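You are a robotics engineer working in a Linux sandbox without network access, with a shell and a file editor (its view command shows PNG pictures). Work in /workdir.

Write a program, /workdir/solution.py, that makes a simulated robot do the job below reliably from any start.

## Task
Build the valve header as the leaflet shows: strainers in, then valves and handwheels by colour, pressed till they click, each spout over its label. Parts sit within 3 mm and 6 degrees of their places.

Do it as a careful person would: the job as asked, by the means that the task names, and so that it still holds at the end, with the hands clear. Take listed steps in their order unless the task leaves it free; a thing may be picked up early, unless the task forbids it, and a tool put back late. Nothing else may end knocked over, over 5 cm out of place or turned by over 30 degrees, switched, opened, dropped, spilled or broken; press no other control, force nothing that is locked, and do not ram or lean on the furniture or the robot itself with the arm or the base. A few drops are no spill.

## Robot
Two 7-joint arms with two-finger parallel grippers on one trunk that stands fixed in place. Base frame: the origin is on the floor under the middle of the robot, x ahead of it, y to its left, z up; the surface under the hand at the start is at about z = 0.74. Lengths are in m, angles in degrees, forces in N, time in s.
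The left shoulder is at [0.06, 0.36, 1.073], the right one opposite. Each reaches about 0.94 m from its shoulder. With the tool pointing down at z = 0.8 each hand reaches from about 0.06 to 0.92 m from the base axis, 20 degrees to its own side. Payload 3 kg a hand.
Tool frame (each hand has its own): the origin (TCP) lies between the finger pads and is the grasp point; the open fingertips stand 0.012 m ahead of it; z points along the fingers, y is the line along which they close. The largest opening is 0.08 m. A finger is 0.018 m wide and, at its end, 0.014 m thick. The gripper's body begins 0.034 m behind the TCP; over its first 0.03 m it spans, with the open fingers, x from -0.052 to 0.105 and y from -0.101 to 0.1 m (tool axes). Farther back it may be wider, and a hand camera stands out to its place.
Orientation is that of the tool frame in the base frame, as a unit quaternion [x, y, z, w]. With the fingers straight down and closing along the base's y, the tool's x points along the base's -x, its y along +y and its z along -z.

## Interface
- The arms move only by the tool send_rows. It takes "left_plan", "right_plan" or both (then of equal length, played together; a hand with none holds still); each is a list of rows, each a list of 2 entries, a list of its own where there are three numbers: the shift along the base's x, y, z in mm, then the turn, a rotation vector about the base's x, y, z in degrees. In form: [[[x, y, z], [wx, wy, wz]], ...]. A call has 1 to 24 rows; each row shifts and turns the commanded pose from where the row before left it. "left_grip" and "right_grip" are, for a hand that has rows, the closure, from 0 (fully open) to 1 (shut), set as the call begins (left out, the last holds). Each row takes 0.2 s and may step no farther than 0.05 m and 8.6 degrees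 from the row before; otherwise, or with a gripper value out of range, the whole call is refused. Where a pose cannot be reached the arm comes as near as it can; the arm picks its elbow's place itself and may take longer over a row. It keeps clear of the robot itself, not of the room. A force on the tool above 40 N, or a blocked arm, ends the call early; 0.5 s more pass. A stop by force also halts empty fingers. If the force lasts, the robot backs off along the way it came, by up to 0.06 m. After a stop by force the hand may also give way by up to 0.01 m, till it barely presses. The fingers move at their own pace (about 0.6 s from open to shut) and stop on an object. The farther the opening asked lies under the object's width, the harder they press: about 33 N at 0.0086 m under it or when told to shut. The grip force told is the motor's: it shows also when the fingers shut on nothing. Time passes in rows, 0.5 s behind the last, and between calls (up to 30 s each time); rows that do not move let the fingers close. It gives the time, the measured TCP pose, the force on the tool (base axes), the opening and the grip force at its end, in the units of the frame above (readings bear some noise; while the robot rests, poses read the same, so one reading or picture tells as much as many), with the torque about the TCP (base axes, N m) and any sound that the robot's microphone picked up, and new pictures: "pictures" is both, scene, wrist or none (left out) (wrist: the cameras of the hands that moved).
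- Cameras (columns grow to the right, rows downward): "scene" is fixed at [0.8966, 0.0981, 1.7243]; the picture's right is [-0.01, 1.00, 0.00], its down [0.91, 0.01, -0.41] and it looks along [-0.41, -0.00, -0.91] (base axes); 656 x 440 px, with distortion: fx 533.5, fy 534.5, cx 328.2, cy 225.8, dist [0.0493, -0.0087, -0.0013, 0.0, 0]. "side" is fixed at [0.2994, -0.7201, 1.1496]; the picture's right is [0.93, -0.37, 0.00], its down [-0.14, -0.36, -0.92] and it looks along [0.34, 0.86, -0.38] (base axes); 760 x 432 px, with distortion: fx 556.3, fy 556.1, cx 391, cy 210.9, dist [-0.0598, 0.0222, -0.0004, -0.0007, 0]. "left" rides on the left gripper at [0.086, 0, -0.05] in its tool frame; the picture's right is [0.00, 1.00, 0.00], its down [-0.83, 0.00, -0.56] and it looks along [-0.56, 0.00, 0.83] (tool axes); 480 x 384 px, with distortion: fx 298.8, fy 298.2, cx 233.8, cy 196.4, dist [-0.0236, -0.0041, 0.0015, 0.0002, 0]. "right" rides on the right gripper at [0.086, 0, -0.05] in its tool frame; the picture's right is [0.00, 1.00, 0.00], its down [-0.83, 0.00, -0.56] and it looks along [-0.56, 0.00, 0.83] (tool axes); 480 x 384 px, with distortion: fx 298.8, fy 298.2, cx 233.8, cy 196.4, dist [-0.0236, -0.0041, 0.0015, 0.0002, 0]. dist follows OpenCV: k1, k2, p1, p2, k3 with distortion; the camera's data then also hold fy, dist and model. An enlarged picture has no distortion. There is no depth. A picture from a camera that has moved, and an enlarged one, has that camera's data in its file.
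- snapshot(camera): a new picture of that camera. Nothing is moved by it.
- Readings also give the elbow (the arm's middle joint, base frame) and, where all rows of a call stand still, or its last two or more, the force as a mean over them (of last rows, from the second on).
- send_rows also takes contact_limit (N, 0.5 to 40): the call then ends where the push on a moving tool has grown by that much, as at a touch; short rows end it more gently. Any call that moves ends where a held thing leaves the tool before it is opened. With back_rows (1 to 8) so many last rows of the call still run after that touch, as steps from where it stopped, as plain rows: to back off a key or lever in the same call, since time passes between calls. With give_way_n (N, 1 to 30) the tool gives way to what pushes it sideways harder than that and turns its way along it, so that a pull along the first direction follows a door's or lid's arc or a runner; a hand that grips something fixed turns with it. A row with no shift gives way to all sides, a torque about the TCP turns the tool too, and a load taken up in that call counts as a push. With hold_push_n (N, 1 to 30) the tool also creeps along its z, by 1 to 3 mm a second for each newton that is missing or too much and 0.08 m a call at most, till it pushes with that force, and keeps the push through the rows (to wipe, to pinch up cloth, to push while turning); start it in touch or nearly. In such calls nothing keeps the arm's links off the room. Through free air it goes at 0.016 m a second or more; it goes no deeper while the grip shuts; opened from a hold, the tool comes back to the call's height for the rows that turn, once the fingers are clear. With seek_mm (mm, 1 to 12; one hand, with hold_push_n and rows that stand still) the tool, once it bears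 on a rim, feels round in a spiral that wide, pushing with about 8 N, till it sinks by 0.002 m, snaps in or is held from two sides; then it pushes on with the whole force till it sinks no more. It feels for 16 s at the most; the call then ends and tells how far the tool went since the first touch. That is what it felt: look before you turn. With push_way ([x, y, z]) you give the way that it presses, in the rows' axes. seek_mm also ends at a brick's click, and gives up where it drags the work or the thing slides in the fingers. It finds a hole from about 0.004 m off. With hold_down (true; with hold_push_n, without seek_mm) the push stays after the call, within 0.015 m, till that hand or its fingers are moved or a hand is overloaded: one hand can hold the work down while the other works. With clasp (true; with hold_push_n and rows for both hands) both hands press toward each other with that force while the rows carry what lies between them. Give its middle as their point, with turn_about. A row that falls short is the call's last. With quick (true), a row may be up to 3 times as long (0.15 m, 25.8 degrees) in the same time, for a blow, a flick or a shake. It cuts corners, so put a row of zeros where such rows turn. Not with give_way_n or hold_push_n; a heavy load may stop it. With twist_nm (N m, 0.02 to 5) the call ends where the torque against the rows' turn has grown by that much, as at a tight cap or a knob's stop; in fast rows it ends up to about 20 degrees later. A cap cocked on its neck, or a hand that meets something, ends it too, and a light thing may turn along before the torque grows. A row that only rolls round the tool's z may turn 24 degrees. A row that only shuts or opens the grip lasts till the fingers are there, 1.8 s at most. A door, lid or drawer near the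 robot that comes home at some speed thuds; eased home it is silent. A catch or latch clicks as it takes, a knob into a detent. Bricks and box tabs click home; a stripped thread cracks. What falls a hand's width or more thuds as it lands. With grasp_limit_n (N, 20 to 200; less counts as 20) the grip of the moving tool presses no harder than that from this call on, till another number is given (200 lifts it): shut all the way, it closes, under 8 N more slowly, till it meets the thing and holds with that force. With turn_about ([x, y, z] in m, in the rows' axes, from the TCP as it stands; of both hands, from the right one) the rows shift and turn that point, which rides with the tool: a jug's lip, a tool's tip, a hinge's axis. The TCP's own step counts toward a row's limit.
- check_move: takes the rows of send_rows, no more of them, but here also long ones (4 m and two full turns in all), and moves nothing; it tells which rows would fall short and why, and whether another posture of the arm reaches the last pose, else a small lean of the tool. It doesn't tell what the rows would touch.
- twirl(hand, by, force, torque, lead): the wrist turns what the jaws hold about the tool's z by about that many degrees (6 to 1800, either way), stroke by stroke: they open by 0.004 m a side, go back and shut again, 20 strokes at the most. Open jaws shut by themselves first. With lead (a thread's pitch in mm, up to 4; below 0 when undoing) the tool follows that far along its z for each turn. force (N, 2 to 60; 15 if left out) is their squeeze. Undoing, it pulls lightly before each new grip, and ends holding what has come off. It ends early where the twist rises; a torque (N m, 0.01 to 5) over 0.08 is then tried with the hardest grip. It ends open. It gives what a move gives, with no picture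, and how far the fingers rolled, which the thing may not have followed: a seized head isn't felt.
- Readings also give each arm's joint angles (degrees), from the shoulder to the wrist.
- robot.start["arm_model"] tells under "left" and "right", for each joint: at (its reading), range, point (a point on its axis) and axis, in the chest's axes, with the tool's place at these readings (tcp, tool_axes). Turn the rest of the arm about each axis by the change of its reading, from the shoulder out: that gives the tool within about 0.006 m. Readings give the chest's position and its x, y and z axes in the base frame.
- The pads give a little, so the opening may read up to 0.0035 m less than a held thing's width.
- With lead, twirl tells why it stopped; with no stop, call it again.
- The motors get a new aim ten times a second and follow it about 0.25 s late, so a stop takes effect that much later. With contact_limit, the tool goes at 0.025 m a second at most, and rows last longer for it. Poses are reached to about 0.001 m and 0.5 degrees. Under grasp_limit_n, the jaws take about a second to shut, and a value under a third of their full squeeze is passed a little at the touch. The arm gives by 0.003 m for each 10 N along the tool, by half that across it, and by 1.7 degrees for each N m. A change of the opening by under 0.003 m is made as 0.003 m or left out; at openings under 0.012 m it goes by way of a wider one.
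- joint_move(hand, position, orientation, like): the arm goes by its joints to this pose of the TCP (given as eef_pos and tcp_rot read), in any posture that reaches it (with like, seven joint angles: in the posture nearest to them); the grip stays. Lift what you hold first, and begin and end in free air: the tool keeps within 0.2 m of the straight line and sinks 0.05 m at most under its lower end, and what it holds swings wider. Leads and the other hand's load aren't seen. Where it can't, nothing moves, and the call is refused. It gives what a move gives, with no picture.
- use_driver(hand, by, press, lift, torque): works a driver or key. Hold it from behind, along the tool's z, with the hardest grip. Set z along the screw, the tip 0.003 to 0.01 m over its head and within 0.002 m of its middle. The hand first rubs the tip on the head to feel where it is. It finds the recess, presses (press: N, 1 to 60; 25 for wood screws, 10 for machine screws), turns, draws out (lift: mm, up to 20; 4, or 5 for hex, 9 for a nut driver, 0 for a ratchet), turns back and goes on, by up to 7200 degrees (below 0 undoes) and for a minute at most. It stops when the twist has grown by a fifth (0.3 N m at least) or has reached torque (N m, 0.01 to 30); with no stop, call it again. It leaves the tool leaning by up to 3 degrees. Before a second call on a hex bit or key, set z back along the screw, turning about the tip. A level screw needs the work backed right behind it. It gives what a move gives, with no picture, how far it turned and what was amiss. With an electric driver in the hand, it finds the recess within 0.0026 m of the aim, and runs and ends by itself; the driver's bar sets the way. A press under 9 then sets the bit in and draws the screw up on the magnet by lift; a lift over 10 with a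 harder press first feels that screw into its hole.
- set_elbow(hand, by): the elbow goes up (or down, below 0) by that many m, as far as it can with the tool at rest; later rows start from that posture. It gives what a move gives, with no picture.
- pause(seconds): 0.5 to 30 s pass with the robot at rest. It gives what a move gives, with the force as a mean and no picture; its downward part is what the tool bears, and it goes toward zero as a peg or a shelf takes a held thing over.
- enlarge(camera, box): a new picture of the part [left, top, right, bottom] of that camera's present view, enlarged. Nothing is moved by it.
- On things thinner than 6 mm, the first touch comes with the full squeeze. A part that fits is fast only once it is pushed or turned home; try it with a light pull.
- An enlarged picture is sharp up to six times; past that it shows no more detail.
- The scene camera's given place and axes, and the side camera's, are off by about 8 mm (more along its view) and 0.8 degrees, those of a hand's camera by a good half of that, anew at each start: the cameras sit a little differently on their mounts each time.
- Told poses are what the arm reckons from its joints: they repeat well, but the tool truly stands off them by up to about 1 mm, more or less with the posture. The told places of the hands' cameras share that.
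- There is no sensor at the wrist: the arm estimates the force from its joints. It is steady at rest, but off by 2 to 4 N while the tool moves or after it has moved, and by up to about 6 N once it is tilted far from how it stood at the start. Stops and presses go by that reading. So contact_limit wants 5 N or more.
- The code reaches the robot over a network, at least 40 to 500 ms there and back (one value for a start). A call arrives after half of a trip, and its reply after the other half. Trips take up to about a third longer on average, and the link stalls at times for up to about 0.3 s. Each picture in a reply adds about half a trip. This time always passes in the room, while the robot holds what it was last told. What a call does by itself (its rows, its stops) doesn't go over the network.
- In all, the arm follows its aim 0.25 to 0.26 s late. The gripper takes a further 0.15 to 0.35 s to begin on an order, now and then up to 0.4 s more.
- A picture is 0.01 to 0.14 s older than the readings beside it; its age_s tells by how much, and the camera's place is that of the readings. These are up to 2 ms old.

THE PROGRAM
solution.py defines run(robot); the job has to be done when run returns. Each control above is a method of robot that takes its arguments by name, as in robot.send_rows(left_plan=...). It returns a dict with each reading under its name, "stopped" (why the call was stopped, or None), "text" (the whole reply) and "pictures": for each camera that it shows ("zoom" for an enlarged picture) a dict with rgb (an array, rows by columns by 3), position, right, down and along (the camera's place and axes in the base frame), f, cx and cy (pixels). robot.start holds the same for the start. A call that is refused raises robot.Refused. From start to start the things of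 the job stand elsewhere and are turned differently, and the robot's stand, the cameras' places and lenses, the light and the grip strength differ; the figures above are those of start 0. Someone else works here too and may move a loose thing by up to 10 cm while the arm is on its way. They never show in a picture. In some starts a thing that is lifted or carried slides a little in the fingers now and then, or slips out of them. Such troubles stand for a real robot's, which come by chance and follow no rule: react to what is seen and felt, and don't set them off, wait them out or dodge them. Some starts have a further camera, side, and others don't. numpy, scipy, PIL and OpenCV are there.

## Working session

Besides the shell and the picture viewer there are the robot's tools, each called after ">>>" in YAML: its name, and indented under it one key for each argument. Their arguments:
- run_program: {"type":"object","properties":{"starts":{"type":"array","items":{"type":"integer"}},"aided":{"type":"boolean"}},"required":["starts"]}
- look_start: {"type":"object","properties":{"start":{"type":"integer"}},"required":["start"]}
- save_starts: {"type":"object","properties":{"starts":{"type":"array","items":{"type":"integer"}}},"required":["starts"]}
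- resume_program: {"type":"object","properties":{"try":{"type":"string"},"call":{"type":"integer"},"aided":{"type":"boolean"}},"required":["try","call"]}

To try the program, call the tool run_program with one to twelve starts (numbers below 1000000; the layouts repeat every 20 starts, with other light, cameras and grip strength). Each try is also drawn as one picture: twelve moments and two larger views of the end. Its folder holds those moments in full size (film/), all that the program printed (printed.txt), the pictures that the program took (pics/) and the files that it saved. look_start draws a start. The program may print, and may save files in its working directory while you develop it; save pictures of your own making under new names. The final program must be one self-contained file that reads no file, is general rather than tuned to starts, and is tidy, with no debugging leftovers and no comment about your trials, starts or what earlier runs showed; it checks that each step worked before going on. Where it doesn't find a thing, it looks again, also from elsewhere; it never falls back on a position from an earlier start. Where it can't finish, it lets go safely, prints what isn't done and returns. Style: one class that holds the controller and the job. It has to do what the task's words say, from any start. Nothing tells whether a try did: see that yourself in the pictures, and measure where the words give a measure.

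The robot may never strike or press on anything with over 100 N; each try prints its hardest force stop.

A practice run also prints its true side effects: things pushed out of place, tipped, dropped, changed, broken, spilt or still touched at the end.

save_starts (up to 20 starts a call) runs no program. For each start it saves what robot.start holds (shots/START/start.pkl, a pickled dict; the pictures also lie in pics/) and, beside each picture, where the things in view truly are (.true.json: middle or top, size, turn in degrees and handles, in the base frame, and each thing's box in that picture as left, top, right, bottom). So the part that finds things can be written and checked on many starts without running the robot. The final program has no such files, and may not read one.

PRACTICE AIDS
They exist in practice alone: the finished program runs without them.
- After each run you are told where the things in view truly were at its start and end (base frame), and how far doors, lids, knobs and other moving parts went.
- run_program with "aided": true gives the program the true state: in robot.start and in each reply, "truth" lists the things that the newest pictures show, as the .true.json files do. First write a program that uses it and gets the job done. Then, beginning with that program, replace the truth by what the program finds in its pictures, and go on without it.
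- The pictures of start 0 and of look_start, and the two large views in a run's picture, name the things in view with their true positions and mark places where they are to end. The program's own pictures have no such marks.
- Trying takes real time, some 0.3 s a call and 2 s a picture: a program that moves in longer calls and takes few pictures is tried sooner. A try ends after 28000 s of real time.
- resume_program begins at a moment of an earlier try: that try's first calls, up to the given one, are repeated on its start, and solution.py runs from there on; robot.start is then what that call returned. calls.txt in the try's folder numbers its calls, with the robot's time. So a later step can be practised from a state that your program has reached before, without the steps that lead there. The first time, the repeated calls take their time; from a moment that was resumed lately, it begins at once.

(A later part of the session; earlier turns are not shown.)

```bash
cd /workdir && sed -n 1,420p src/b_job.py
```

```text
def fit_header(view, pose, bare):
    """Fits the header near the pose; gives the fit and its score."""
    outline = header_outline(bare)
    pose = refine([view], outline, levelled(pose), (8, 8, 3, 0.15, 0.15, 3), (6, 5, 4, 3, 2, 2, 1.5, 1.5))
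    return pose, match(view, outline, pose[None], 0.6, 0.25)[0]


def fit_held(view, close, kind, pose):
    """Fits a part between the fingers, which may have slid or swung there; gives the fit and its score."""
    tool, outline = view.tool, OUTLINES[kind]
    x, z, swing = grid(np.arange(-9, 9.1, 1.5), np.arange(-9, 19, 1.5), np.arange(-28, 29, 4)).T
    poses = tool @ frame(np.c_[x, 0 * x, z], np.outer(swing, (0, 1, 0))) @ inverse(tool) @ pose
    scores = match(view, outline, poses, 1.5)
    axis = (inverse(tool) @ pose)[:3, 2]
    pivot = tool @ frame(turn=(0, np.degrees(np.arctan2(axis[0], axis[2])), 0))
    spread = (4, 0.7, 4, 0.7, 5, 5 if kind == "valve" else 0.01)
    fits = [refine([view], outline, start, spread, pivot=pivot) for start in [pose, *poses[np.argsort(-scores)[:3]]]]
    fits = [refine([close], outline, fit, spread, (3, 2, 2, 1.5, 1.5, 1.5), pivot) for fit in fits]
    scores = match(close, outline, np.array(fits), 0.6)
    best = (scores + (0.04, 0, 0, 0)).argmax()     # it has most likely stayed as it was
    return fits[best], scores[best]


def is_standing(part):
    return tilt_of(part.pose) < 6


def centre(part):
    return part.pose @ middle_of(part.kind)


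def surface(part):
    return placed(part.pose, skin(part.kind))


def alike(a, b, within):
    """Whether two records of a part agree in place and attitude."""
    agree = a.pose[:3, 2] @ b.pose[:3, 2]
    return apart(centre(a), centre(b)) < within and (abs(agree) if a.kind == "strainer" else agree) > 0.96


def overlap(a, b):
    return apart(centre(a), centre(b)) < 0.4 * (PARTS[a.kind].width + PARTS[b.kind].width)


# ---------------------------------------------------------------- the hand among the things

def pointing_down(position, yaw=0.0, pitch=0.0):
    """The tool with its fingers down and, at yaw 0, its camera on the robot's side; pitch lifts the camera."""
    return frame(position, (0, 0, yaw)) @ frame(turn=(0, 180 + pitch, 0))


def path(start, end, step):
    """Poses from one to the other that begin and end gently, no farther apart than step."""
    shift, turn = end[:3, 3] - start[:3, 3], turn_of(end @ inverse(start))
    count = int(np.ceil(1.5 * max(np.linalg.norm(shift) / step, np.linalg.norm(turn) / 8))) + 1
    share = np.linspace(0, 1, count + 1)[1:, None]
    share = share * share * (3 - 2 * share)
    poses = frame(turn=share * turn) @ start
    poses[:, :3, 3] = start[:3, 3] + share * shift
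    return list(poses)


def finger_corners(opening, side):
    pad = grid((-10, 10), (opening / 2, opening / 2 + 12), (-8, FINGERTIP))
    root = grid((-12, 12), (opening / 2 + 2, opening / 2 + 25), (-30,))
    return np.vstack([pad, root]) * (1, side, 1)


def lowest_finger(tool):
    return placed(tool, finger_corners(0, 1))[:, 2].min()


def clearance(tool, opening, points):
    """Least gap between the points and a hand that comes to this pose fingers first; below 0 if they meet."""
    half = opening / 2
    x0, x1, y0, y1, front = np.array([
        (-10, 10, half, half + 14, FINGERTIP), (-12, 12, half, half + 24, -10),    # the fingers and their roots
        (-26, 26, -104, 104, -34), (-54, 0, -22, 22, -44),                         # the gripper's body
        (0, 112, -22, 22, -50), (-60, 60, -104, 104, -80)]).T[..., None]           # the camera and the wrist
    x, y, z = placed(inverse(tool), points).T
    beyond = np.array([np.maximum(x0 - x, x - x1), np.maximum(y0 - np.abs(y), np.abs(y) - y1), z - front])
    return (np.linalg.norm(np.maximum(beyond, 0), axis=0) + np.minimum(beyond.max(0), 0)).min(initial=np.inf)


def header_points():
    """Points on top of the header's plate, pipe, clamps and ports."""
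    angle, y = grid(np.radians(np.arange(0, 181, 30)), np.arange(-156, 157, 8)).T
    pipe = np.c_[16 * np.cos(angle), y, 29 + 16 * np.sin(angle)]
    angle, y, z = grid(np.radians(np.arange(0, 360, 30)), PORT_Y, (55, PORT_TOP)).T
    ports = np.c_[13 * np.cos(angle), y + 13 * np.sin(angle), z]
    plate = grid(np.arange(-77, 38, 9.5), np.arange(-170, 171, 10), (FLOORS[2] - 2,))
    return np.vstack([plate, pipe, ports, grid(np.arange(-22, 23, 11), (-86, -74, 74, 86), (45, 60))])


def facing(part, yaw):
    """The part's pose; a fallen strainer, whose ends are alike, has its top toward the camera of a hand at that yaw."""
    axis, camera = part.pose[:3, 2], pointing_down((0, 0, 0), yaw)[:3, 0]
    return upended(part.kind, part.pose) if part.kind == "strainer" and axis @ camera + axis[2] < 0 else part.pose


def grasp_pose(part, way):
    """The tool's pose for that way of taking the part, the fingertips no lower than what the part lies on."""
    point = (facing(part, way.yaw) @ frame((0, 0, way.hold)))[:3, 3]
    tool = pointing_down(point, way.yaw, way.pitch)
    return tool if is_standing(part) else raised(tool, max(3, surface(part)[:, 2].min() - 1 - lowest_finger(tool)))


def pinched(part, way, tool):
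    """How the part lies in the tool's frame once the fingers have centred and squared it."""
    grasp = inverse(tool) @ facing(part, way.yaw)
    point, axis = (grasp @ frame((0, 0, way.hold)))[:3, 3], grasp[:3, 2]
    square = axis * ((0, 1, 0) if way.endwise else (1, 0, 1))
    return frame(point * (1, 0, 1), np.degrees(np.cross(axis, square / np.linalg.norm(square)))) @ frame(-point) @ grasp


# ---------------------------------------------------------------- the job

class HeaderJob:
    """Drives the two hands and keeps what is known of the things on the table.

    A step that goes wrong raises RuntimeError, and the part is tried again from where it then is.
    A part that can't be found or got at raises LookupError, and waits till the others of its kind are done.
    """

    def __init__(self, robot):
        self.robot = robot
        self.hands = [SimpleNamespace(name=name, correction=np.eye(4), held=None, parked=False, misses=0)
                      for name in SHOULDERS]
        self.read(robot.start)
        for hand in self.hands:
            hand.aim = hand.tool
            hand.mount = inverse(hand.tool) @ told_pose(robot.start["pictures"][hand.name])
        self.table = TABLE
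        self.header = None
        self.middle = None                         # where the header stood at first, amid the trays and the leaflet
        self.colours = None
        self.loose = []
        self.mounted = {}
        self.blocked = []                          # grasps and places to set down at that came to nothing
        self.trail = None                          # where a part was last known to be before it went missing
        self.searched = []                         # the places from which it has been looked for since

    # ------------------------------------------------------------ moving

    def read(self, reply):
        for hand in self.hands:
            if f"{hand.name}_eef_pos" in reply:
                hand.tool = frame(np.asarray(reply[f"{hand.name}_eef_pos"]) * 1000)
                hand.tool[:3, :3] = Rotation.from_quat(reply[f"{hand.name}_tcp_rot"]).as_matrix()
                hand.force = np.asarray(reply[f"{hand.name}_contact_force"], float)
                hand.width = reply[f"{hand.name}_grip_width"] * 1000
        return reply

    def send(self, hand, poses, opening=None, **options):
        """Plays rows through the poses; gives the last reply. Rows count from the commanded pose, hand.aim."""
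        if opening is not None:
            options[f"{hand.name}_grip"] = float(np.clip(1 - opening / 80, 0, 1))
        hand.parked = False
        for first in range(0, len(poses), 24):
            batch = poses[first:first + 24]
            rows = [[(b[:3, 3] - a[:3, 3]).tolist(), turn_of(b @ inverse(a)).tolist()]
                    for a, b in zip([hand.aim] + batch, batch)]
            reply = self.read(self.robot.send_rows(**{f"{hand.name}_plan": rows}, **options))
            hand.aim = hand.tool if reply["stopped"] else batch[-1]
            if hand.held and hand.width < hand.held.width - 6:
                self.trail, self.searched = hand.tool, []
                raise RuntimeError(f"the {self.let_go(hand).kind} slipped out of the {hand.name} hand")
            if reply["stopped"]:
                break
        return reply

    def glide(self, hand, *poses, step=30.0, **options):
        """Moves through free air by way of the poses. Where the tool ends corrects the reckoning of the commanded pose."""
        rows = [row for a, b in zip((hand.aim,) + poses, poses) for row in path(a, b, step)]
        stopped = self.send(hand, rows + [poses[-1]], **options)["stopped"]
        error = inverse(poses[-1]) @ hand.tool
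        if stopped or np.linalg.norm(error[:3, 3]) > 6:
            hand.aim = hand.tool
            hand.misses += 1
            raise RuntimeError(f"the {hand.name} hand did not get where it was sent: {stopped or 'out of reach'}")
        hand.aim = hand.aim @ frame(0.35 * error[:3, 3], 0.35 * turn_of(error))

    def feel(self, hand, pose, short=2.5, step=12.0):
        """Moves slowly to the pose, and may meet something within short mm of it. The force reading
        wanders, so a stop counts as a touch only if it comes twice at the same place."""
        for _ in range(5):
            before = hand.tool
            stopped = self.send(hand, path(hand.aim, pose, step) + [pose], contact_limit=6)["stopped"]
            if not stopped or np.linalg.norm(hand.tool[:3, 3] - before[:3, 3]) < 1.5:
                break
        if np.linalg.norm(hand.tool[:3, 3] - pose[:3, 3]) > max(short, 0 if stopped else 6):
            raise RuntimeError(f"something is in the {hand.name} hand's way")

    def grip(self, hand, opening):
        self.send(hand, [hand.aim], opening=opening)

    def let_go(self, hand):
        part, hand.held = hand.held, None
        self.grip(hand, part.opening)
        return part

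    def draw_back(self, hand, distance):
        self.glide(hand, hand.aim @ frame((0, 0, -distance)), step=15)

    def overhead(self, hand, pose):
        """The pose, raised where need be till the hand and its load pass over everything."""
        load = placed(hand.held.grasp, skin(hand.held.kind)) if hand.held else np.zeros((1, 3))
        hang = max(np.linalg.norm(load, axis=1).max(), FINGERTIP + 5)
        top = self.table + 200 if self.header is None else self.obstacles()[:, 2].max()
        return raised(pose, max(top + hang + 18 - pose[2, 3], 0))

    def travel(self, hand, pose, **options):
        """Goes to the pose over the things, the other hand having made room."""
        for other in self.hands:
            if other is not hand:
                self.park(other)
        self.cross(hand, pose, **options)

    def cross(self, hand, pose, **options):
        if apart(hand.aim, pose) < 15 and np.linalg.norm(turn_of(pose @ inverse(hand.aim))) < 10:
            self.glide(hand, pose, **options)
            return
        start, end = self.overhead(hand, hand.aim), self.overhead(hand, pose)
        first, last = self.swivel(hand, start), self.swivel(hand, end)
        ways = [start] + [self.swivelled(hand, start + share * (end - start), first + share * (last - first))
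                          for share in np.linspace(0, 1, 2 + int(abs(last - first) // 100))[1:-1]] + [end]
        rows = [row for a, b in zip(ways, ways[1:]) for row in path(a, b, 45)]
        if self.middle is not None and min(clearance(row, 80, self.leaflet()) for row in rows) < 15:
            ways = [start] + [frame((min(self.middle[0] - 50 - way[0, 3], 0), 0, 0)) @ way for way in ways] + [end]
        ways = [hand.aim] + ways + [pose]
        self.glide(hand, *[b for a, b in zip(ways, ways[1:]) if not np.allclose(a, b)], **options)

    def park(self, hand):
        if not hand.parked:
            self.cross(hand, pointing_down((430, 1.55 * SHOULDERS[hand.name][1], self.table + 280)), step=45)
            hand.parked = True

    def reach(self, hand, pose):
        return np.linalg.norm(pose[:2, 3] - SHOULDERS[hand.name])

    def within_reach(self, hand, pose, most, least=1.0):
        """The pose, drawn in toward the shoulder where it lies too far off and pushed out where too near."""
        reach = self.reach(hand, pose)
        return frame((*(pose[:2, 3] - SHOULDERS[hand.name]) * (np.clip(reach, least, most) / reach - 1), 0)) @ pose

    def bearing(self, hand, pose):
        """The way from the shoulder to the pose, and the sign of the turn that is outward for this arm."""
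        x, y = pose[:2, 3] - SHOULDERS[hand.name]
        return np.degrees(np.arctan2(y, x)), -np.sign(SHOULDERS[hand.name][1])

    def swivel(self, hand, pose):
        bearing, outward = self.bearing(hand, pose)
        return wrapped(outward * (yaw_of(pose) - bearing) - np.mean(SWIVELS)) + np.mean(SWIVELS)

    def swivelled(self, hand, place, swivel, pitch=0.0):
        bearing, outward = self.bearing(hand, place)
        return pointing_down(place[:3, 3], bearing + outward * swivel, pitch)

    # ------------------------------------------------------------ looking

    def view_of(self, hand, picture, zoom=1.0):
        told = told_pose(picture)
        view = make_view(picture, told @ hand.correction, zoom)
        view.tool, view.opening = told @ inverse(hand.mount), hand.width
        return view

    def look(self, hand):
        return self.view_of(hand, self.robot.snapshot(camera=hand.name)["pictures"][hand.name])

    def look_closer(self, hand, view, points):
        """An enlarged picture of the part of the view that shows the points."""
        pixels = np.clip(project(view, points), 0, view.size)
        low, high = pixels.min(0) - 12, pixels.max(0) + 12
        zoom = float(np.clip((view.size / (high - low)).min(), 1.5, 4))
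        half = view.size / zoom / 2
        middle = np.clip((low + high) / 2, half, view.size - half)
        box = [int(value) for value in (*(middle - half), *(middle + half))]
        return self.view_of(hand, self.robot.enlarge(camera=hand.name, box=box)["pictures"]["zoom"], zoom)

    def past_hand(self, hand, view):
        """The view with the fingers and what they hold marked as hiding it."""
        view = SimpleNamespace(**{**vars(view), "free": view.free.copy()})
        for side in (-1, 1):
            cover(view, placed(view.tool, finger_corners(view.opening, side)))
        if hand.held:
            cover(view, placed(view.tool @ hand.held.grasp, skin(hand.held.kind)))
        return view

    def port(self, number, height=0.0):
        """Upright pose over a port, turned as the header is."""
        return frame((self.header @ frame((0, PORT_Y[number], height)))[:3, 3], (0, 0, yaw_of(self.header)))

    def spot_header(self, view):
        """Brings the header's pose up to date, if the view shows it."""
        bare = [port for port in range(4) if ("valve", port) not in self.mounted]
        guesses = [] if self.header is None else [self.header]
        for guess in header_guesses(view, self.table, self.colours):
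            if all(apart(guess, other) > 2 for other in guesses):
                guesses.append(guess)
        fits = [fit_header(view, guess, bare) for guess in guesses]
        poses = [pose for pose, score in fits if score > 0.5 and self.labels_agree(view, pose)]
        if poses:
            self.header = poses[match(view, header_outline(bare), np.array(poses), 0.6, 1.0).argmax()]
            self.table = self.header[2, 3]
        return bool(poses)

    def labels_agree(self, view, header):
        seen = label_colours(view, header)
        if self.colours is None:
            return "plain" not in seen and len(set(seen) - {None}) >= 2
        return sum((colour == known) - (colour not in (None, known)) for colour, known in zip(seen, self.colours)) > 0

    def find_header(self):
        """Looks for the header from high over the table."""
        for x, y in grid((500, 600, 400), (0, 200, -200)):
            hand = self.hands[int(y <= 0)]
            self.travel(hand, pointing_down((x, y, self.table + 310)))
            if self.spot_header(self.past_hand(hand, self.look(hand))):
                return
        raise RuntimeError("the header is not to be seen")

    def calibrate(self, hand):
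        """Finds how the hand's camera sits on its mount, from three pictures of the header,
        and reads the labels."""
        for attempt in range(4):
            middle = self.within_reach(hand, self.header @ frame((-40, 0, 175 + 10 * attempt)), 735)
            views, seen = [], []
            for x, y, z, yaw in ((-30, -60, 15, 20), (-30, 60, 15, -20), (25, 0, -15, 0)):
                self.travel(hand, pointing_down(middle[:3, 3] + (x, y, z), yaw_of(self.header) + yaw), opening=80)
                views.append(self.look(hand))
                seen.append(self.spot_header(self.past_hand(hand, views[-1])))
            if not all(seen):
                self.find_header()
                continue
            change, header = mount_error(views, self.header)
            views = [self.past_hand(hand, view) for view in views]
            if min(match(view, header_outline(range(4)), header[None], 0.6, 0.25)[0] for view in views) > 0.6:
                hand.correction, self.header = hand.correction @ change, header
                readings = zip(*(label_colours(view, header) for view in views))
                colours = [max(HUES, key=reading.count) if set(reading) & set(HUES) else None for reading in readings]
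                if set(colours) == set(HUES):
                    self.colours = colours
                if self.colours:
                    return
        raise RuntimeError("the header and its labels could not be measured")

    # ------------------------------------------------------------ the loose parts

    def fitted(self):
        """The surfaces of the parts that are on the header."""
        return [placed(self.header @ pose, skin(kind)) for (kind, _), pose in self.mounted.items()]

    def obstacles(self):
        return np.vstack([placed(self.header, header_points()), *self.fitted(), *map(surface, self.loose)])

    def leaflet(self):
        """Points on the front of the room kept for the leaflet, which leans back behind the header."""
        y, z = grid(np.arange(-252, 253, 12), np.arange(0, 270, 12)).T
        return self.middle + np.c_[90 + 0.45 * z, y, z]

    def open_table(self, places):
        """Which of the places are neither on the header's pipe nor in the leaflet's room."""
        x, y, _ = np.abs(placed(inverse(self.header), places)).T
        ahead, aside, _ = (places - self.middle).T
        return ~((x < 18) & (y < 155) | (ahead > 125) & (np.abs(aside) < 200))

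    def perched(self, part):
        """Whether it is a valve or a wheel that stands loose over a port."""
        return (part.kind != "strainer" and is_standing(part) and part.pose[2, 3] > self.table + PARTS[part.kind].seat - 3
                and any(apart(part.pose, self.port(port)) < 5 for port in range(4)))

    def confirmed(self, hand, view, part, free):
        """The part, fitted anew in an enlarged picture unless it is plain to see; None if it isn't there."""
        if free or part.score < SURE + 0.1:
            close = self.past_hand(hand, self.look_closer(hand, view, surface(part)))
            part = fit_part(close, part.kind, part.pose, free)
            if free and is_standing(part) and not self.perched(part):
                part = fit_part(close, part.kind, levelled(part.pose), False)
        rests = -10 < surface(part)[:, 2].min() - self.table < 18 and self.open_table(centre(part)[None, :3, 3])[0]
        return part if (rests or self.perched(part)) and part.score > SURE - 0.05 * free else None

    def note(self, part):
        """Records the part in place of what was thought to be there. As brass may pass for yellow,
        that colour doesn't overrule an earlier reading."""
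        for old in self.loose:
            if old.kind == part.kind and alike(old, part, 10) and part.colour in (None, "yellow"):
                part.colour = old.colour or part.colour
        self.loose = [old for old in self.loose if not overlap(old, part)] + [part]

    def forget(self, part):
        self.loose = [other for other in self.loose if other is not part]

    def note_parts(self, hand, view, kind, free, doubt=0.3, near=None):
        """Looks for parts of one kind, all over the view or near a place, and notes those that are confirmed."""
        def where(places):
            return self.open_table(places) & (near is None or np.linalg.norm(places[:, :2] - near[:2, 3], axis=1) < 130)

        for points in self.fitted():
            cover(view, points)
        tried, found = [], []
        for part in candidates(view, kind, self.table, free, where):
            known = any(alike(part, other, 8) for other in tried) or any(overlap(part, other) for other in found)
            likely = part.score > doubt and (free or part.colour or kind != "wheel")
            if likely and not known and len(tried) - len(found) < 5:
                tried.append(part)
                part = self.confirmed(hand, view, part, free)
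                if part and (part.colour or kind != "wheel"):
                    found.append(part)
                    self.note(part)
        for part in found:
            cover(view, surface(part))
        return found

    def note_landed(self, hand, view, kind, port):
        """Sees whether a part has landed on its port: a strainer is then home, the others have to be taken again."""
        self.spot_header(view)
        shape, leans = PARTS[kind], np.arange(-5, 5.1, 2.5)
```

```bash
cd /workdir && sed -n 420,840p src/b_job.py
```

```text
        shape, leans = PARTS[kind], np.arange(-5, 5.1, 2.5)
        x, y, z = grid(leans, leans, np.arange(shape.seat - shape.rim, 2, 1.5)).T
        poses = self.port(port, shape.rim) @ frame(turn=np.c_[x, y, 0 * z]) @ frame(np.outer(z, (0, 0, 1)))
        close = self.past_hand(hand, self.look_closer(hand, view, np.vstack(placed(poses[[0, -1]], skin(kind)))))
        if kind == "strainer":
            pose, score = self.fit_mounted([view, close], kind, port)
            if score > SURE:
                self.mounted[kind, port] = inverse(self.header) @ pose
        else:
            part = fit_part(close, kind, poses[match(close, BODIES[kind], poses, 1.5).argmax()], True)
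            if part.score > SURE and self.perched(part):
                self.note(part)

    def next_lookout(self, kind):
        """A place not yet searched from: where the part went missing or else beside the header, then all around that."""
        first = np.array({"strainer": (20, -305, 165), "valve": (-20, 305, 185), "wheel": (-20, -305, 185)}[kind])
        if self.trail is not None:
            x, y, _ = self.trail[:3, 3] - self.middle
            first = np.array([min(x - 40, 20), y, 185])
        places = [first, *grid((0, -130, -260), range(-540, 541, 120), (175,)), *grid((110,), (-400, 400), (175,))]
        places = [place for place in places if all(np.linalg.norm(place - other) > 30 for other in self.searched)]
        if not places:
            raise LookupError(f"the {kind} is nowhere to be seen")
        self.searched.append(min(places, key=lambda place: np.linalg.norm(place - first)))
        return pointing_down(self.middle + self.searched[-1])

    def may_be(self, part, colour):
        """Whether the part may have that colour; one that is already on the header was misread."""
        return part.colour in [colour, None] + [self.colours[port] for kind, port in self.mounted if kind == part.kind]

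    def known(self, kind, colour):
        return [part for part in self.loose if part.kind == kind and self.may_be(part, colour)]

    def search(self, kind, colour, port):
        """Looks from the next place for a loose part of that kind and colour, and notes all that it sees."""
        pose = self.next_lookout(kind)
        hand = min(self.hands, key=lambda hand: self.reach(hand, pose))
        self.travel(hand, self.within_reach(hand, pose, EASY_REACH, LEAST_REACH))
        view = self.past_hand(hand, self.look(hand))
        if self.trail is not None and apart(self.trail, self.port(port)) < 60 and apart(pose, self.port(port)) < 150:
            self.note_landed(hand, view, kind, port)
        for each in ("valve", "wheel", "strainer"):            # a piece of a larger part may pass for a smaller one
            if any((each, number) not in self.mounted for number in range(4)):
                self.note_parts(hand, view, each, False, 0.35 if each == kind else SURE)
        if self.trail is not None or not self.known(kind, colour):
            self.note_parts(hand, view, kind, True)

    def look_again(self, hand, part, colour):
        """The part as it is now, which may not be where it was; None if it is nowhere near or of another colour."""
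        view, free = self.past_hand(hand, self.look(hand)), not is_standing(part) or self.perched(part)
        seen = self.confirmed(hand, view, fit_part(view, part.kind, part.pose, free), free)
        if seen and alike(seen, part, 10):
            self.note(seen)
            return seen if self.may_be(seen, colour) else None
        self.forget(part)
        for free in (False, True):
            found = [other for other in self.note_parts(hand, view, part.kind, free, near=part.pose)
                     if self.may_be(other, colour)]
            if found:
                return min(found, key=lambda other: (other.colour != colour, apart(other.pose, part.pose)))
        self.trail = part.pose
        return None

    # ------------------------------------------------------------ taking up and putting down

    def ways_to_take(self, hand, part):
        """Grasps of the part, each with a cost for all that speaks against it but lack of room.
        A standing part is taken so that it can be mounted, a fallen one so that it is soonest stood up."""
        shape, standing = PARTS[part.kind], is_standing(part)
        for yaw in np.arange(-180, 180, 2.0):
            level = pointing_down(part.pose[:3, 3], yaw)
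            swivel, askew = self.swivel(hand, level), wrapped(yaw - yaw_of(part.pose))
            ahead, aside, down = facing(part, yaw)[:3, 2] @ level[:3, :3]
            slant, swing = np.degrees(np.arcsin(min(abs(aside), 1))), np.degrees(np.arctan2(ahead, -down))
            endwise = slant > 78
            if not SWIVELS[0] < swivel < SWIVELS[1] or slant > 20 and not endwise:
                continue
            holds = [shape.grip] if standing else [shape.height / 2] if endwise else shape.holds
            spout = abs(part.pose[:3, 0] @ level[:3, 1]) * (part.kind == "valve" and not standing and not endwise)
            for pitch, hold in grid((0, -14, 14, -28, 28), holds):
                wrist = self.reach(hand, level @ frame((-200 * np.sin(np.radians(pitch)), 0, 0)))
                sticks_out = spout * (abs(hold - SPOUT_Z) < 15)    # the closing fingers roll such a spout upright
                if pitch < -14 and abs(swivel - TIPPING) > 25 and wrist < 650 or sticks_out > 0.85:
                    continue
                cost = 0.01 * abs(yaw) + 0.02 * abs(pitch) + 0.002 * wrist + 0.3 * max(wrist - FULL_REACH, 0)
                if standing:
                    cost += 5 * (pitch != 0) + (part.kind == "valve") * (0.1 * abs(wrapped(askew, 180)) + 3 * (abs(askew) > 90))
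                elif endwise:
                    cost += 9 + 0.2 * (90 - slant)
                else:
                    tumbles = np.ceil(max(abs(swing + pitch - 9) - 57, 0) / 90)
                    cost += 5 * tumbles + 0.15 * slant + 3 * (hold < 15) + 2 * sticks_out
                width = shape.height if endwise else shape.width
                yield SimpleNamespace(cost=cost, yaw=yaw, pitch=pitch, hold=hold, endwise=endwise, width=width,
                                      opening=min(width + 14, 80) if endwise else shape.opening + 22 * sticks_out)

    def best_way(self, hand, part):
        """The grasp that costs least, with the room that it leaves the hand."""
        points = np.vstack([self.obstacles(), self.leaflet()])
        points = points[np.linalg.norm(points[:, :2] - part.pose[:2, 3], axis=1) < 260]
        best = SimpleNamespace(cost=np.inf)
        for way in sorted(self.ways_to_take(hand, part), key=lambda way: way.cost):
            if way.cost >= best.cost:
                break
            tool = grasp_pose(part, way)
            way.room = clearance(tool, way.opening, points)
            way.cost += np.interp(way.room, (-30, -4, 1, 6), (120, 25, 1.5, 0))
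            way.cost += 6 * sum(apart(tool, tried) < 6 and np.linalg.norm(turn_of(inverse(tried) @ tool)) < 12
                                for tried in self.blocked)
            best = min(best, way, key=lambda way: way.cost)
        return best

    def approach(self, hand, part, colour, room):
        """Comes down over a part in two stages, looking again at each. Gives the part as it then is
        and the way to take it, or None if it isn't there or isn't the one wanted."""
        low = False
        for _ in range(5):
            way = self.best_way(hand, part)
            if way.room < room:
                raise LookupError(f"there is no room to take the {part.kind}")
            over = surface(part)[:, 2].max() + FINGERTIP + 7
            level = self.within_reach(hand, pointing_down((*grasp_pose(part, way)[:2, 3], 0), way.yaw), FULL_REACH)
            self.travel(hand, raised(level, max(self.table + 115, over + 12)), opening=way.opening)
            if low:
                self.feel(hand, raised(level, over), short=30)
            before, part = part, self.look_again(hand, part, colour)
            if part is None or not alike(part, before, 12):
                return None
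            if low and alike(part, before, 4):
                return part, way
            low = True
        raise RuntimeError(f"the {part.kind} could not be pinned down")

    def pick(self, hand, part, colour, room):
        """Takes the part up, unless it turns out not to be there."""
        found = self.approach(hand, part, colour, room)
        if found is None:
            return
        part, way = found
        tool = grasp_pose(part, way)
        self.blocked.append(tool)
        self.feel(hand, raised(tool, hand.aim[2, 3] - tool[2, 3] + 0.2 * abs(way.pitch)))
        self.feel(hand, tool, short=2.5 if is_standing(part) else 5)
        self.grip(hand, 0)
        if abs(hand.width - way.width) > 3:
            self.grip(hand, way.opening)
            raise RuntimeError(f"the fingers did not close on the {part.kind}")
        self.blocked.pop()
        self.forget(part)
        part.grasp, part.width, part.opening, part.tries = pinched(part, way, hand.tool), hand.width, way.opening, 0
        hand.held = part
        self.glide(hand, self.overhead(hand, hand.aim), step=12)

    def check_hold(self, hand):
        """Measures how the part lies in the fingers. Gives whether that worked, and the view past it."""
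        part, view = hand.held, self.look(hand)
        close = self.look_closer(hand, view, placed(view.tool @ part.grasp, skin(part.kind)))
        pose, score = fit_held(view, close, part.kind, view.tool @ part.grasp)
        if score > 0.4:
            if part.kind == "wheel" and tilt_of(pose) < 20:
                pose = rib_turned(close, pose)
            part.grasp = inverse(view.tool) @ pose
            if part.kind != "strainer" and self.well_held(hand):
                part.colour = part_colour(close, part.kind, pose) or part.colour
        return score > 0.4, self.past_hand(hand, view)

    def free_spot(self):
        """A place on the table before the header, which both hands reach, away from all that is known."""
        points = np.vstack([self.obstacles()] + [tried[:3, 3] for tried in self.blocked])
        spots = [frame((self.middle[0] - back, self.middle[1] / 2 + y, self.table))
                 for back, y in grid((215, 260), (0, 60, -60, 120, -120, 180, -180))]
        return max(spots, key=lambda spot: min(np.linalg.norm(points[:, :2] - spot[:2, 3], axis=1).min(), 125))

    def way_down(self, hand, spot):
        """The tool's pose that sets the held part down at the spot: on its foot if the hand can pitch that far,
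        else in the way of resting nearest to that, with its top where the next grasp wants it."""
        part = hand.held
        points, wanted = placed(part.grasp, skin(part.kind)), self.swivelled(hand, spot, TIPPING)[:3, 0]

        def cost(attitude):
            tool = self.swivelled(hand, spot, *attitude)
            pose = tool @ part.grasp
            rest, toward = 90 * round(tilt_of(pose) / 90), pose[:3, 2] @ wanted
            lean = abs(tilt_of(pose) - rest + 3 * (rest == 90))
            toward = abs(toward) if part.kind == "strainer" else toward
            astray = np.degrees(np.arccos(np.clip(toward, -1, 1))) if rest == 90 else abs(yaw_of(pose))
            drop = placed(tool, points)[:, 2].min() - lowest_finger(tool)
            return rest / 9 + 0.3 * lean + 50 * (lean > 13) + 0.03 * astray + 0.02 * abs(attitude[1]) + max(drop - 2, 0)

        attitudes = [*grid(range(-85, 180, 6), range(-8, 15, 2)), *grid((TIPPING,), range(-36, 55, 2))]
        tool = self.swivelled(hand, spot, *min(attitudes, key=cost))
        return raised(tool, self.table - min(placed(tool, points)[:, 2].min(), lowest_finger(tool)))

    def put_down(self, hand):
        """Sets the held part down on the free table, to be taken again another way or by the other hand."""
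        spot = self.free_spot()
        self.blocked.append(spot)
        self.travel(hand, self.overhead(hand, self.way_down(hand, spot)))
        self.check_hold(hand)
        tool = self.way_down(hand, spot)
        self.travel(hand, raised(tool, 80))
        self.feel(hand, raised(tool, 6))
        self.blocked.pop()
        self.send(hand, path(hand.aim, raised(tool, -8), 2), contact_limit=5)
        pose = hand.tool @ hand.held.grasp
        part = self.let_go(hand)
        part.pose = frame((*pose[:2, 3], self.table), (0, 0, yaw_of(pose))) if tilt_of(pose) < 20 else pose
        self.note(part)
        self.draw_back(hand, 60)

    # ------------------------------------------------------------ mounting

    def tool_for(self, hand, place):
        """The tool's pose that brings the held part upright to the place, turned with it where that counts."""
        part = hand.held
        yaw = yaw_of(pointing_down((0, 0, 0)) @ part.grasp)
        turn = {"strainer": 0, "valve": yaw, "wheel": wrapped(yaw, 45)}[part.kind]
        return place @ frame(turn=(0, 0, yaw - turn)) @ inverse(part.grasp)

    def well_held(self, hand):
        """Whether the part can be mounted as it lies in the fingers."""
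        tool = self.tool_for(hand, frame())
        return tilt_of(tool) > 165 and abs(yaw_of(tool)) < 30 and tool[2, 3] > PARTS[hand.held.kind].grip - 6

    def fit_mounted(self, views, kind, port):
        """Fits a part that is taken to be on its seat, where it may lean a little; gives the fit and its score."""
        pose = self.header @ self.mounted.get((kind, port), frame((0, PORT_Y[port], PARTS[kind].seat)))
        outline, leans = SEATED[kind], np.arange(-4.5, 4.6, 1.5)
        poses = pose @ frame(turn=grid(leans, leans, (0,)))
        starts = [pose, *poses[np.argsort(-match(views[-1], outline, poses, 1.0))[:3]]]
        fits = np.array([refine(views, outline, start, (1, 1, 2, 2, 2, 4 if kind == "valve" else 0.01)) for start in starts])
        scores = match(views[-1], outline, fits, 0.6)
        return fits[scores.argmax()], scores.max()

    def seat_pose(self, view, kind, port):
        """Where the part is to end; a wheel follows its valve's stem."""
        if kind != "wheel":
            return self.port(port, PARTS[kind].seat)
        return self.fit_mounted([view], "valve", port)[0] @ frame((0, 0, PARTS[kind].seat - PARTS["valve"].seat))

    def line_up(self, hand, port):
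        """Brings the held part just over its place; gives the tool's pose with the part home."""
        kind, colour = hand.held.kind, self.colours[port]
        over = PARTS[kind].rim - PARTS[kind].seat + 5
        self.travel(hand, raised(self.tool_for(hand, self.port(port, PARTS[kind].seat)), over + 30))
        for _ in range(6):
            seen, view = self.check_hold(hand)
            if not seen or not self.well_held(hand):
                raise RuntimeError(f"the {kind} has shifted too far in the fingers")
            if kind != "strainer" and hand.held.colour != colour:
                raise RuntimeError(f"the {kind} in the hand is not {colour}")
            if not self.spot_header(view):
                self.find_header()
                raise RuntimeError("the header was not where it had been")
            home = self.tool_for(hand, self.seat_pose(view, kind, port))
            error = inverse(view.tool) @ raised(home, over)
            if np.linalg.norm(error[:3, 3]) < 2.5 and np.linalg.norm(turn_of(error)) < 3:
                return home
            if apart(view.tool, home) > 8:
                self.travel(hand, raised(home, over + 30))
            else:
                self.feel(hand, raised(home, over))
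        raise RuntimeError(f"the {kind} could not be lined up")

    def feed(self, hand, home, stop, most):
        """Pushes the part down its line in short steps, till it stands stop mm over home or takes
        the force most. Each step makes good what the arm yields sideways under load; where the
        part is held up, the line gives way to the sideways force. Gives whether it clicked."""
        rest, line = hand.force, home[:2, 3].copy()
        inward = (SHOULDERS[hand.name] - line) / self.reach(hand, home)
        offset, turn, clicked, stalls = np.zeros(2), np.zeros(3), False, 0
        for _ in range(80):
            force, height = hand.force - rest, hand.tool[2, 3] - home[2, 3]
            stalls += force[2] > most
            if height < stop + 0.5 or stalls > 5 or clicked and force[2] > 24:
                break
            step = 0 if force[2] > most else min(3.0 if force[2] < min(12, most - 3) else 1.5, height - stop)
            aim = frame(turn=turn) @ home
            aim[:3, 3] = (*(line + offset + inward * 0.08 * max(force[2] - 2, 0)), hand.aim[2, 3] - step)
            reply = self.send(hand, path(hand.aim, aim, 4.5))
            clicked = clicked or any(sound in str(reply.get("heard")) for sound in ("snap", "click"))
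            if reply["stopped"]:
                break
            force, sunk = hand.force - rest, height - (hand.tool[2, 3] - home[2, 3])
            sideways = np.linalg.norm(force[:2])
            if sunk < 1 and force[2] > 3 and sideways > max(2.5, 0.2 * force[2]):
                line += force[:2] / sideways * min(0.1 * sideways, 0.5)
            offset = np.clip(offset + 0.4 * (line - hand.tool[:2, 3]), -4, 4)
            turn = np.clip(turn + 0.3 * turn_of(home @ inverse(hand.tool)), -1.5, 1.5)
        self.send(hand, path(hand.aim, hand.tool, 2.5))
        return clicked

    def mount(self, hand, port):
        """A strainer is lowered till the fingers nearly meet the port, a valve is pushed till it clicks,
        and a wheel, which would twist in the fingers, is set on its stem to be pressed home from above."""
        kind, shape = hand.held.kind, PARTS[hand.held.kind]
        home = self.line_up(hand, port)
        stop = max(self.port(port, PORT_TOP)[2, 3] + 1.5 - lowest_finger(home), 0.5) if kind == "strainer" else -6
        clicked = self.feed(hand, home, stop, shape.push)
        if not clicked and hand.tool[2, 3] - home[2, 3] > max(stop, 1) + 2.5:
            self.glide(hand, raised(hand.aim, home[2, 3] + shape.rim - shape.seat + 8 - hand.aim[2, 3]), step=5)
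            raise RuntimeError(f"the {kind} did not go home")
        self.mounted[kind, port] = frame((0, PORT_Y[port], shape.seat))
        self.let_go(hand)
        self.draw_back(hand, 45)
        self.check_seat(hand, kind, port, clicked)

    def check_seat(self, hand, kind, port, clicked):
        """Sees that the part is home, and presses it with the shut fingers while that is in doubt."""
        shape = PARTS[kind]
        for pressed in range(3):
            view = self.past_hand(hand, self.look(hand))
            self.spot_header(view)
            close = self.look_closer(hand, view, placed(self.port(port, shape.seat), skin(kind)))
            pose, score = self.fit_mounted([view, close], kind, port)
            error = inverse(self.port(port, shape.seat)) @ pose
            home = score > 0.4 and np.linalg.norm(error[:3, 3]) < 2.5 and (kind == "strainer" or tilt_of(error) < 3.5)
            if home and (clicked or pressed == 2 or kind == "strainer"):
                self.mounted[kind, port] = inverse(self.header) @ pose
                return
            top = self.port(port, shape.seat + shape.height + FINGERTIP) @ pointing_down((0, 0, 0))
            self.glide(hand, raised(top, 10), opening=0)
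            clicked = self.feed(hand, top, -3, shape.press) or clicked
            self.glide(hand, raised(top, 12 + 8 * pressed), opening=shape.opening)
        if not clicked:
            del self.mounted[kind, port]
            self.trail = self.port(port)
            raise RuntimeError(f"the {kind} is not on its seat")

    def serves(self, hand, port):
        nearest = min(self.reach(each, self.port(port)) for each in self.hands)
        return self.reach(hand, self.port(port)) <= max(EASY_REACH, nearest)

    def carrier(self, part, port):
        """The hand that is to take the part: for a standing one, a hand that also reaches its port, if there is one.
        A hand that has twice not got where it was sent gives way to the other."""
        def cost(hand):
            if not is_standing(part):
                return hand.misses // 2, self.best_way(hand, part).cost
            to_part, to_port = self.reach(hand, part.pose), self.reach(hand, self.port(port))
            return hand.misses // 2, max(to_part, FULL_REACH), not self.serves(hand, port), max(to_part, to_port)
        return min(self.hands, key=cost)

    def advance(self, kind, port, room):
        """Takes the next step toward having a part of that kind on the port."""
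        colour = None if kind == "strainer" else self.colours[port]
        hand = next((hand for hand in self.hands if hand.held), None)
        if hand:
            fit = hand.held.colour in (colour, None) and self.well_held(hand) and self.serves(hand, port)
            hand.held.tries += 1
            if fit and hand.held.tries <= 2:
                self.mount(hand, port)
            else:
                self.put_down(hand)
        elif self.known(kind, colour) and (self.trail is None or self.searched):
            part = min(self.known(kind, colour), key=lambda part: (
                part.colour != colour, not is_standing(part), apart(part.pose, self.port(port))))
            self.pick(self.carrier(part, port), part, colour, room)
        else:
            self.search(kind, colour, port)

    def install(self, kind, port, room):
        """Fetches one part and mounts it; room is the least gap to other things with which it may be taken."""
        self.trail, self.searched = None, []
        for hand in self.hands:
            hand.misses = 0
        for _ in range(70):
            if (kind, port) in self.mounted:
                return
            try:
                self.advance(kind, port, room)
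            except RuntimeError as trouble:
                print(f"{kind} {port + 1}: {trouble}")
            except LookupError as trouble:
                print(f"{kind} {port + 1} has to wait: {trouble}")
                return

    def build(self):
        if not any(self.spot_header(self.past_hand(hand, self.view_of(hand, self.robot.start["pictures"][hand.name])))
                   for hand in self.hands):
            self.find_header()
        for hand in self.hands:
            self.calibrate(hand)
        self.middle = self.header[:3, 3].copy()
        for kind in PARTS:
            for room, port in grid((0, -20), range(4)).tolist():
                self.install(kind, port, room)
            if any((kind, port) not in self.mounted for port in range(4)):
                return

    def finish(self, hand):
        """Sets down what the hand may still hold, and takes it clear of the work."""
        for _ in range(3):
            try:
                if hand.held:
                    self.put_down(hand)
                self.park(hand)
                return
            except (RuntimeError, self.robot.Refused) as trouble:
                print(f"While leaving: {trouble}")

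    def run(self):
        try:
            self.build()
        except (RuntimeError, self.robot.Refused) as trouble:
            print(f"Stopped: {trouble}")
        for hand in self.hands:
            self.finish(hand)
        missing = [f"{kind} {port + 1}" for kind in PARTS for port in range(4) if (kind, port) not in self.mounted]
        print("Not done: " + ", ".join(missing) if missing else "The header is built.")


def run(robot):
    HeaderJob(robot).run()
```

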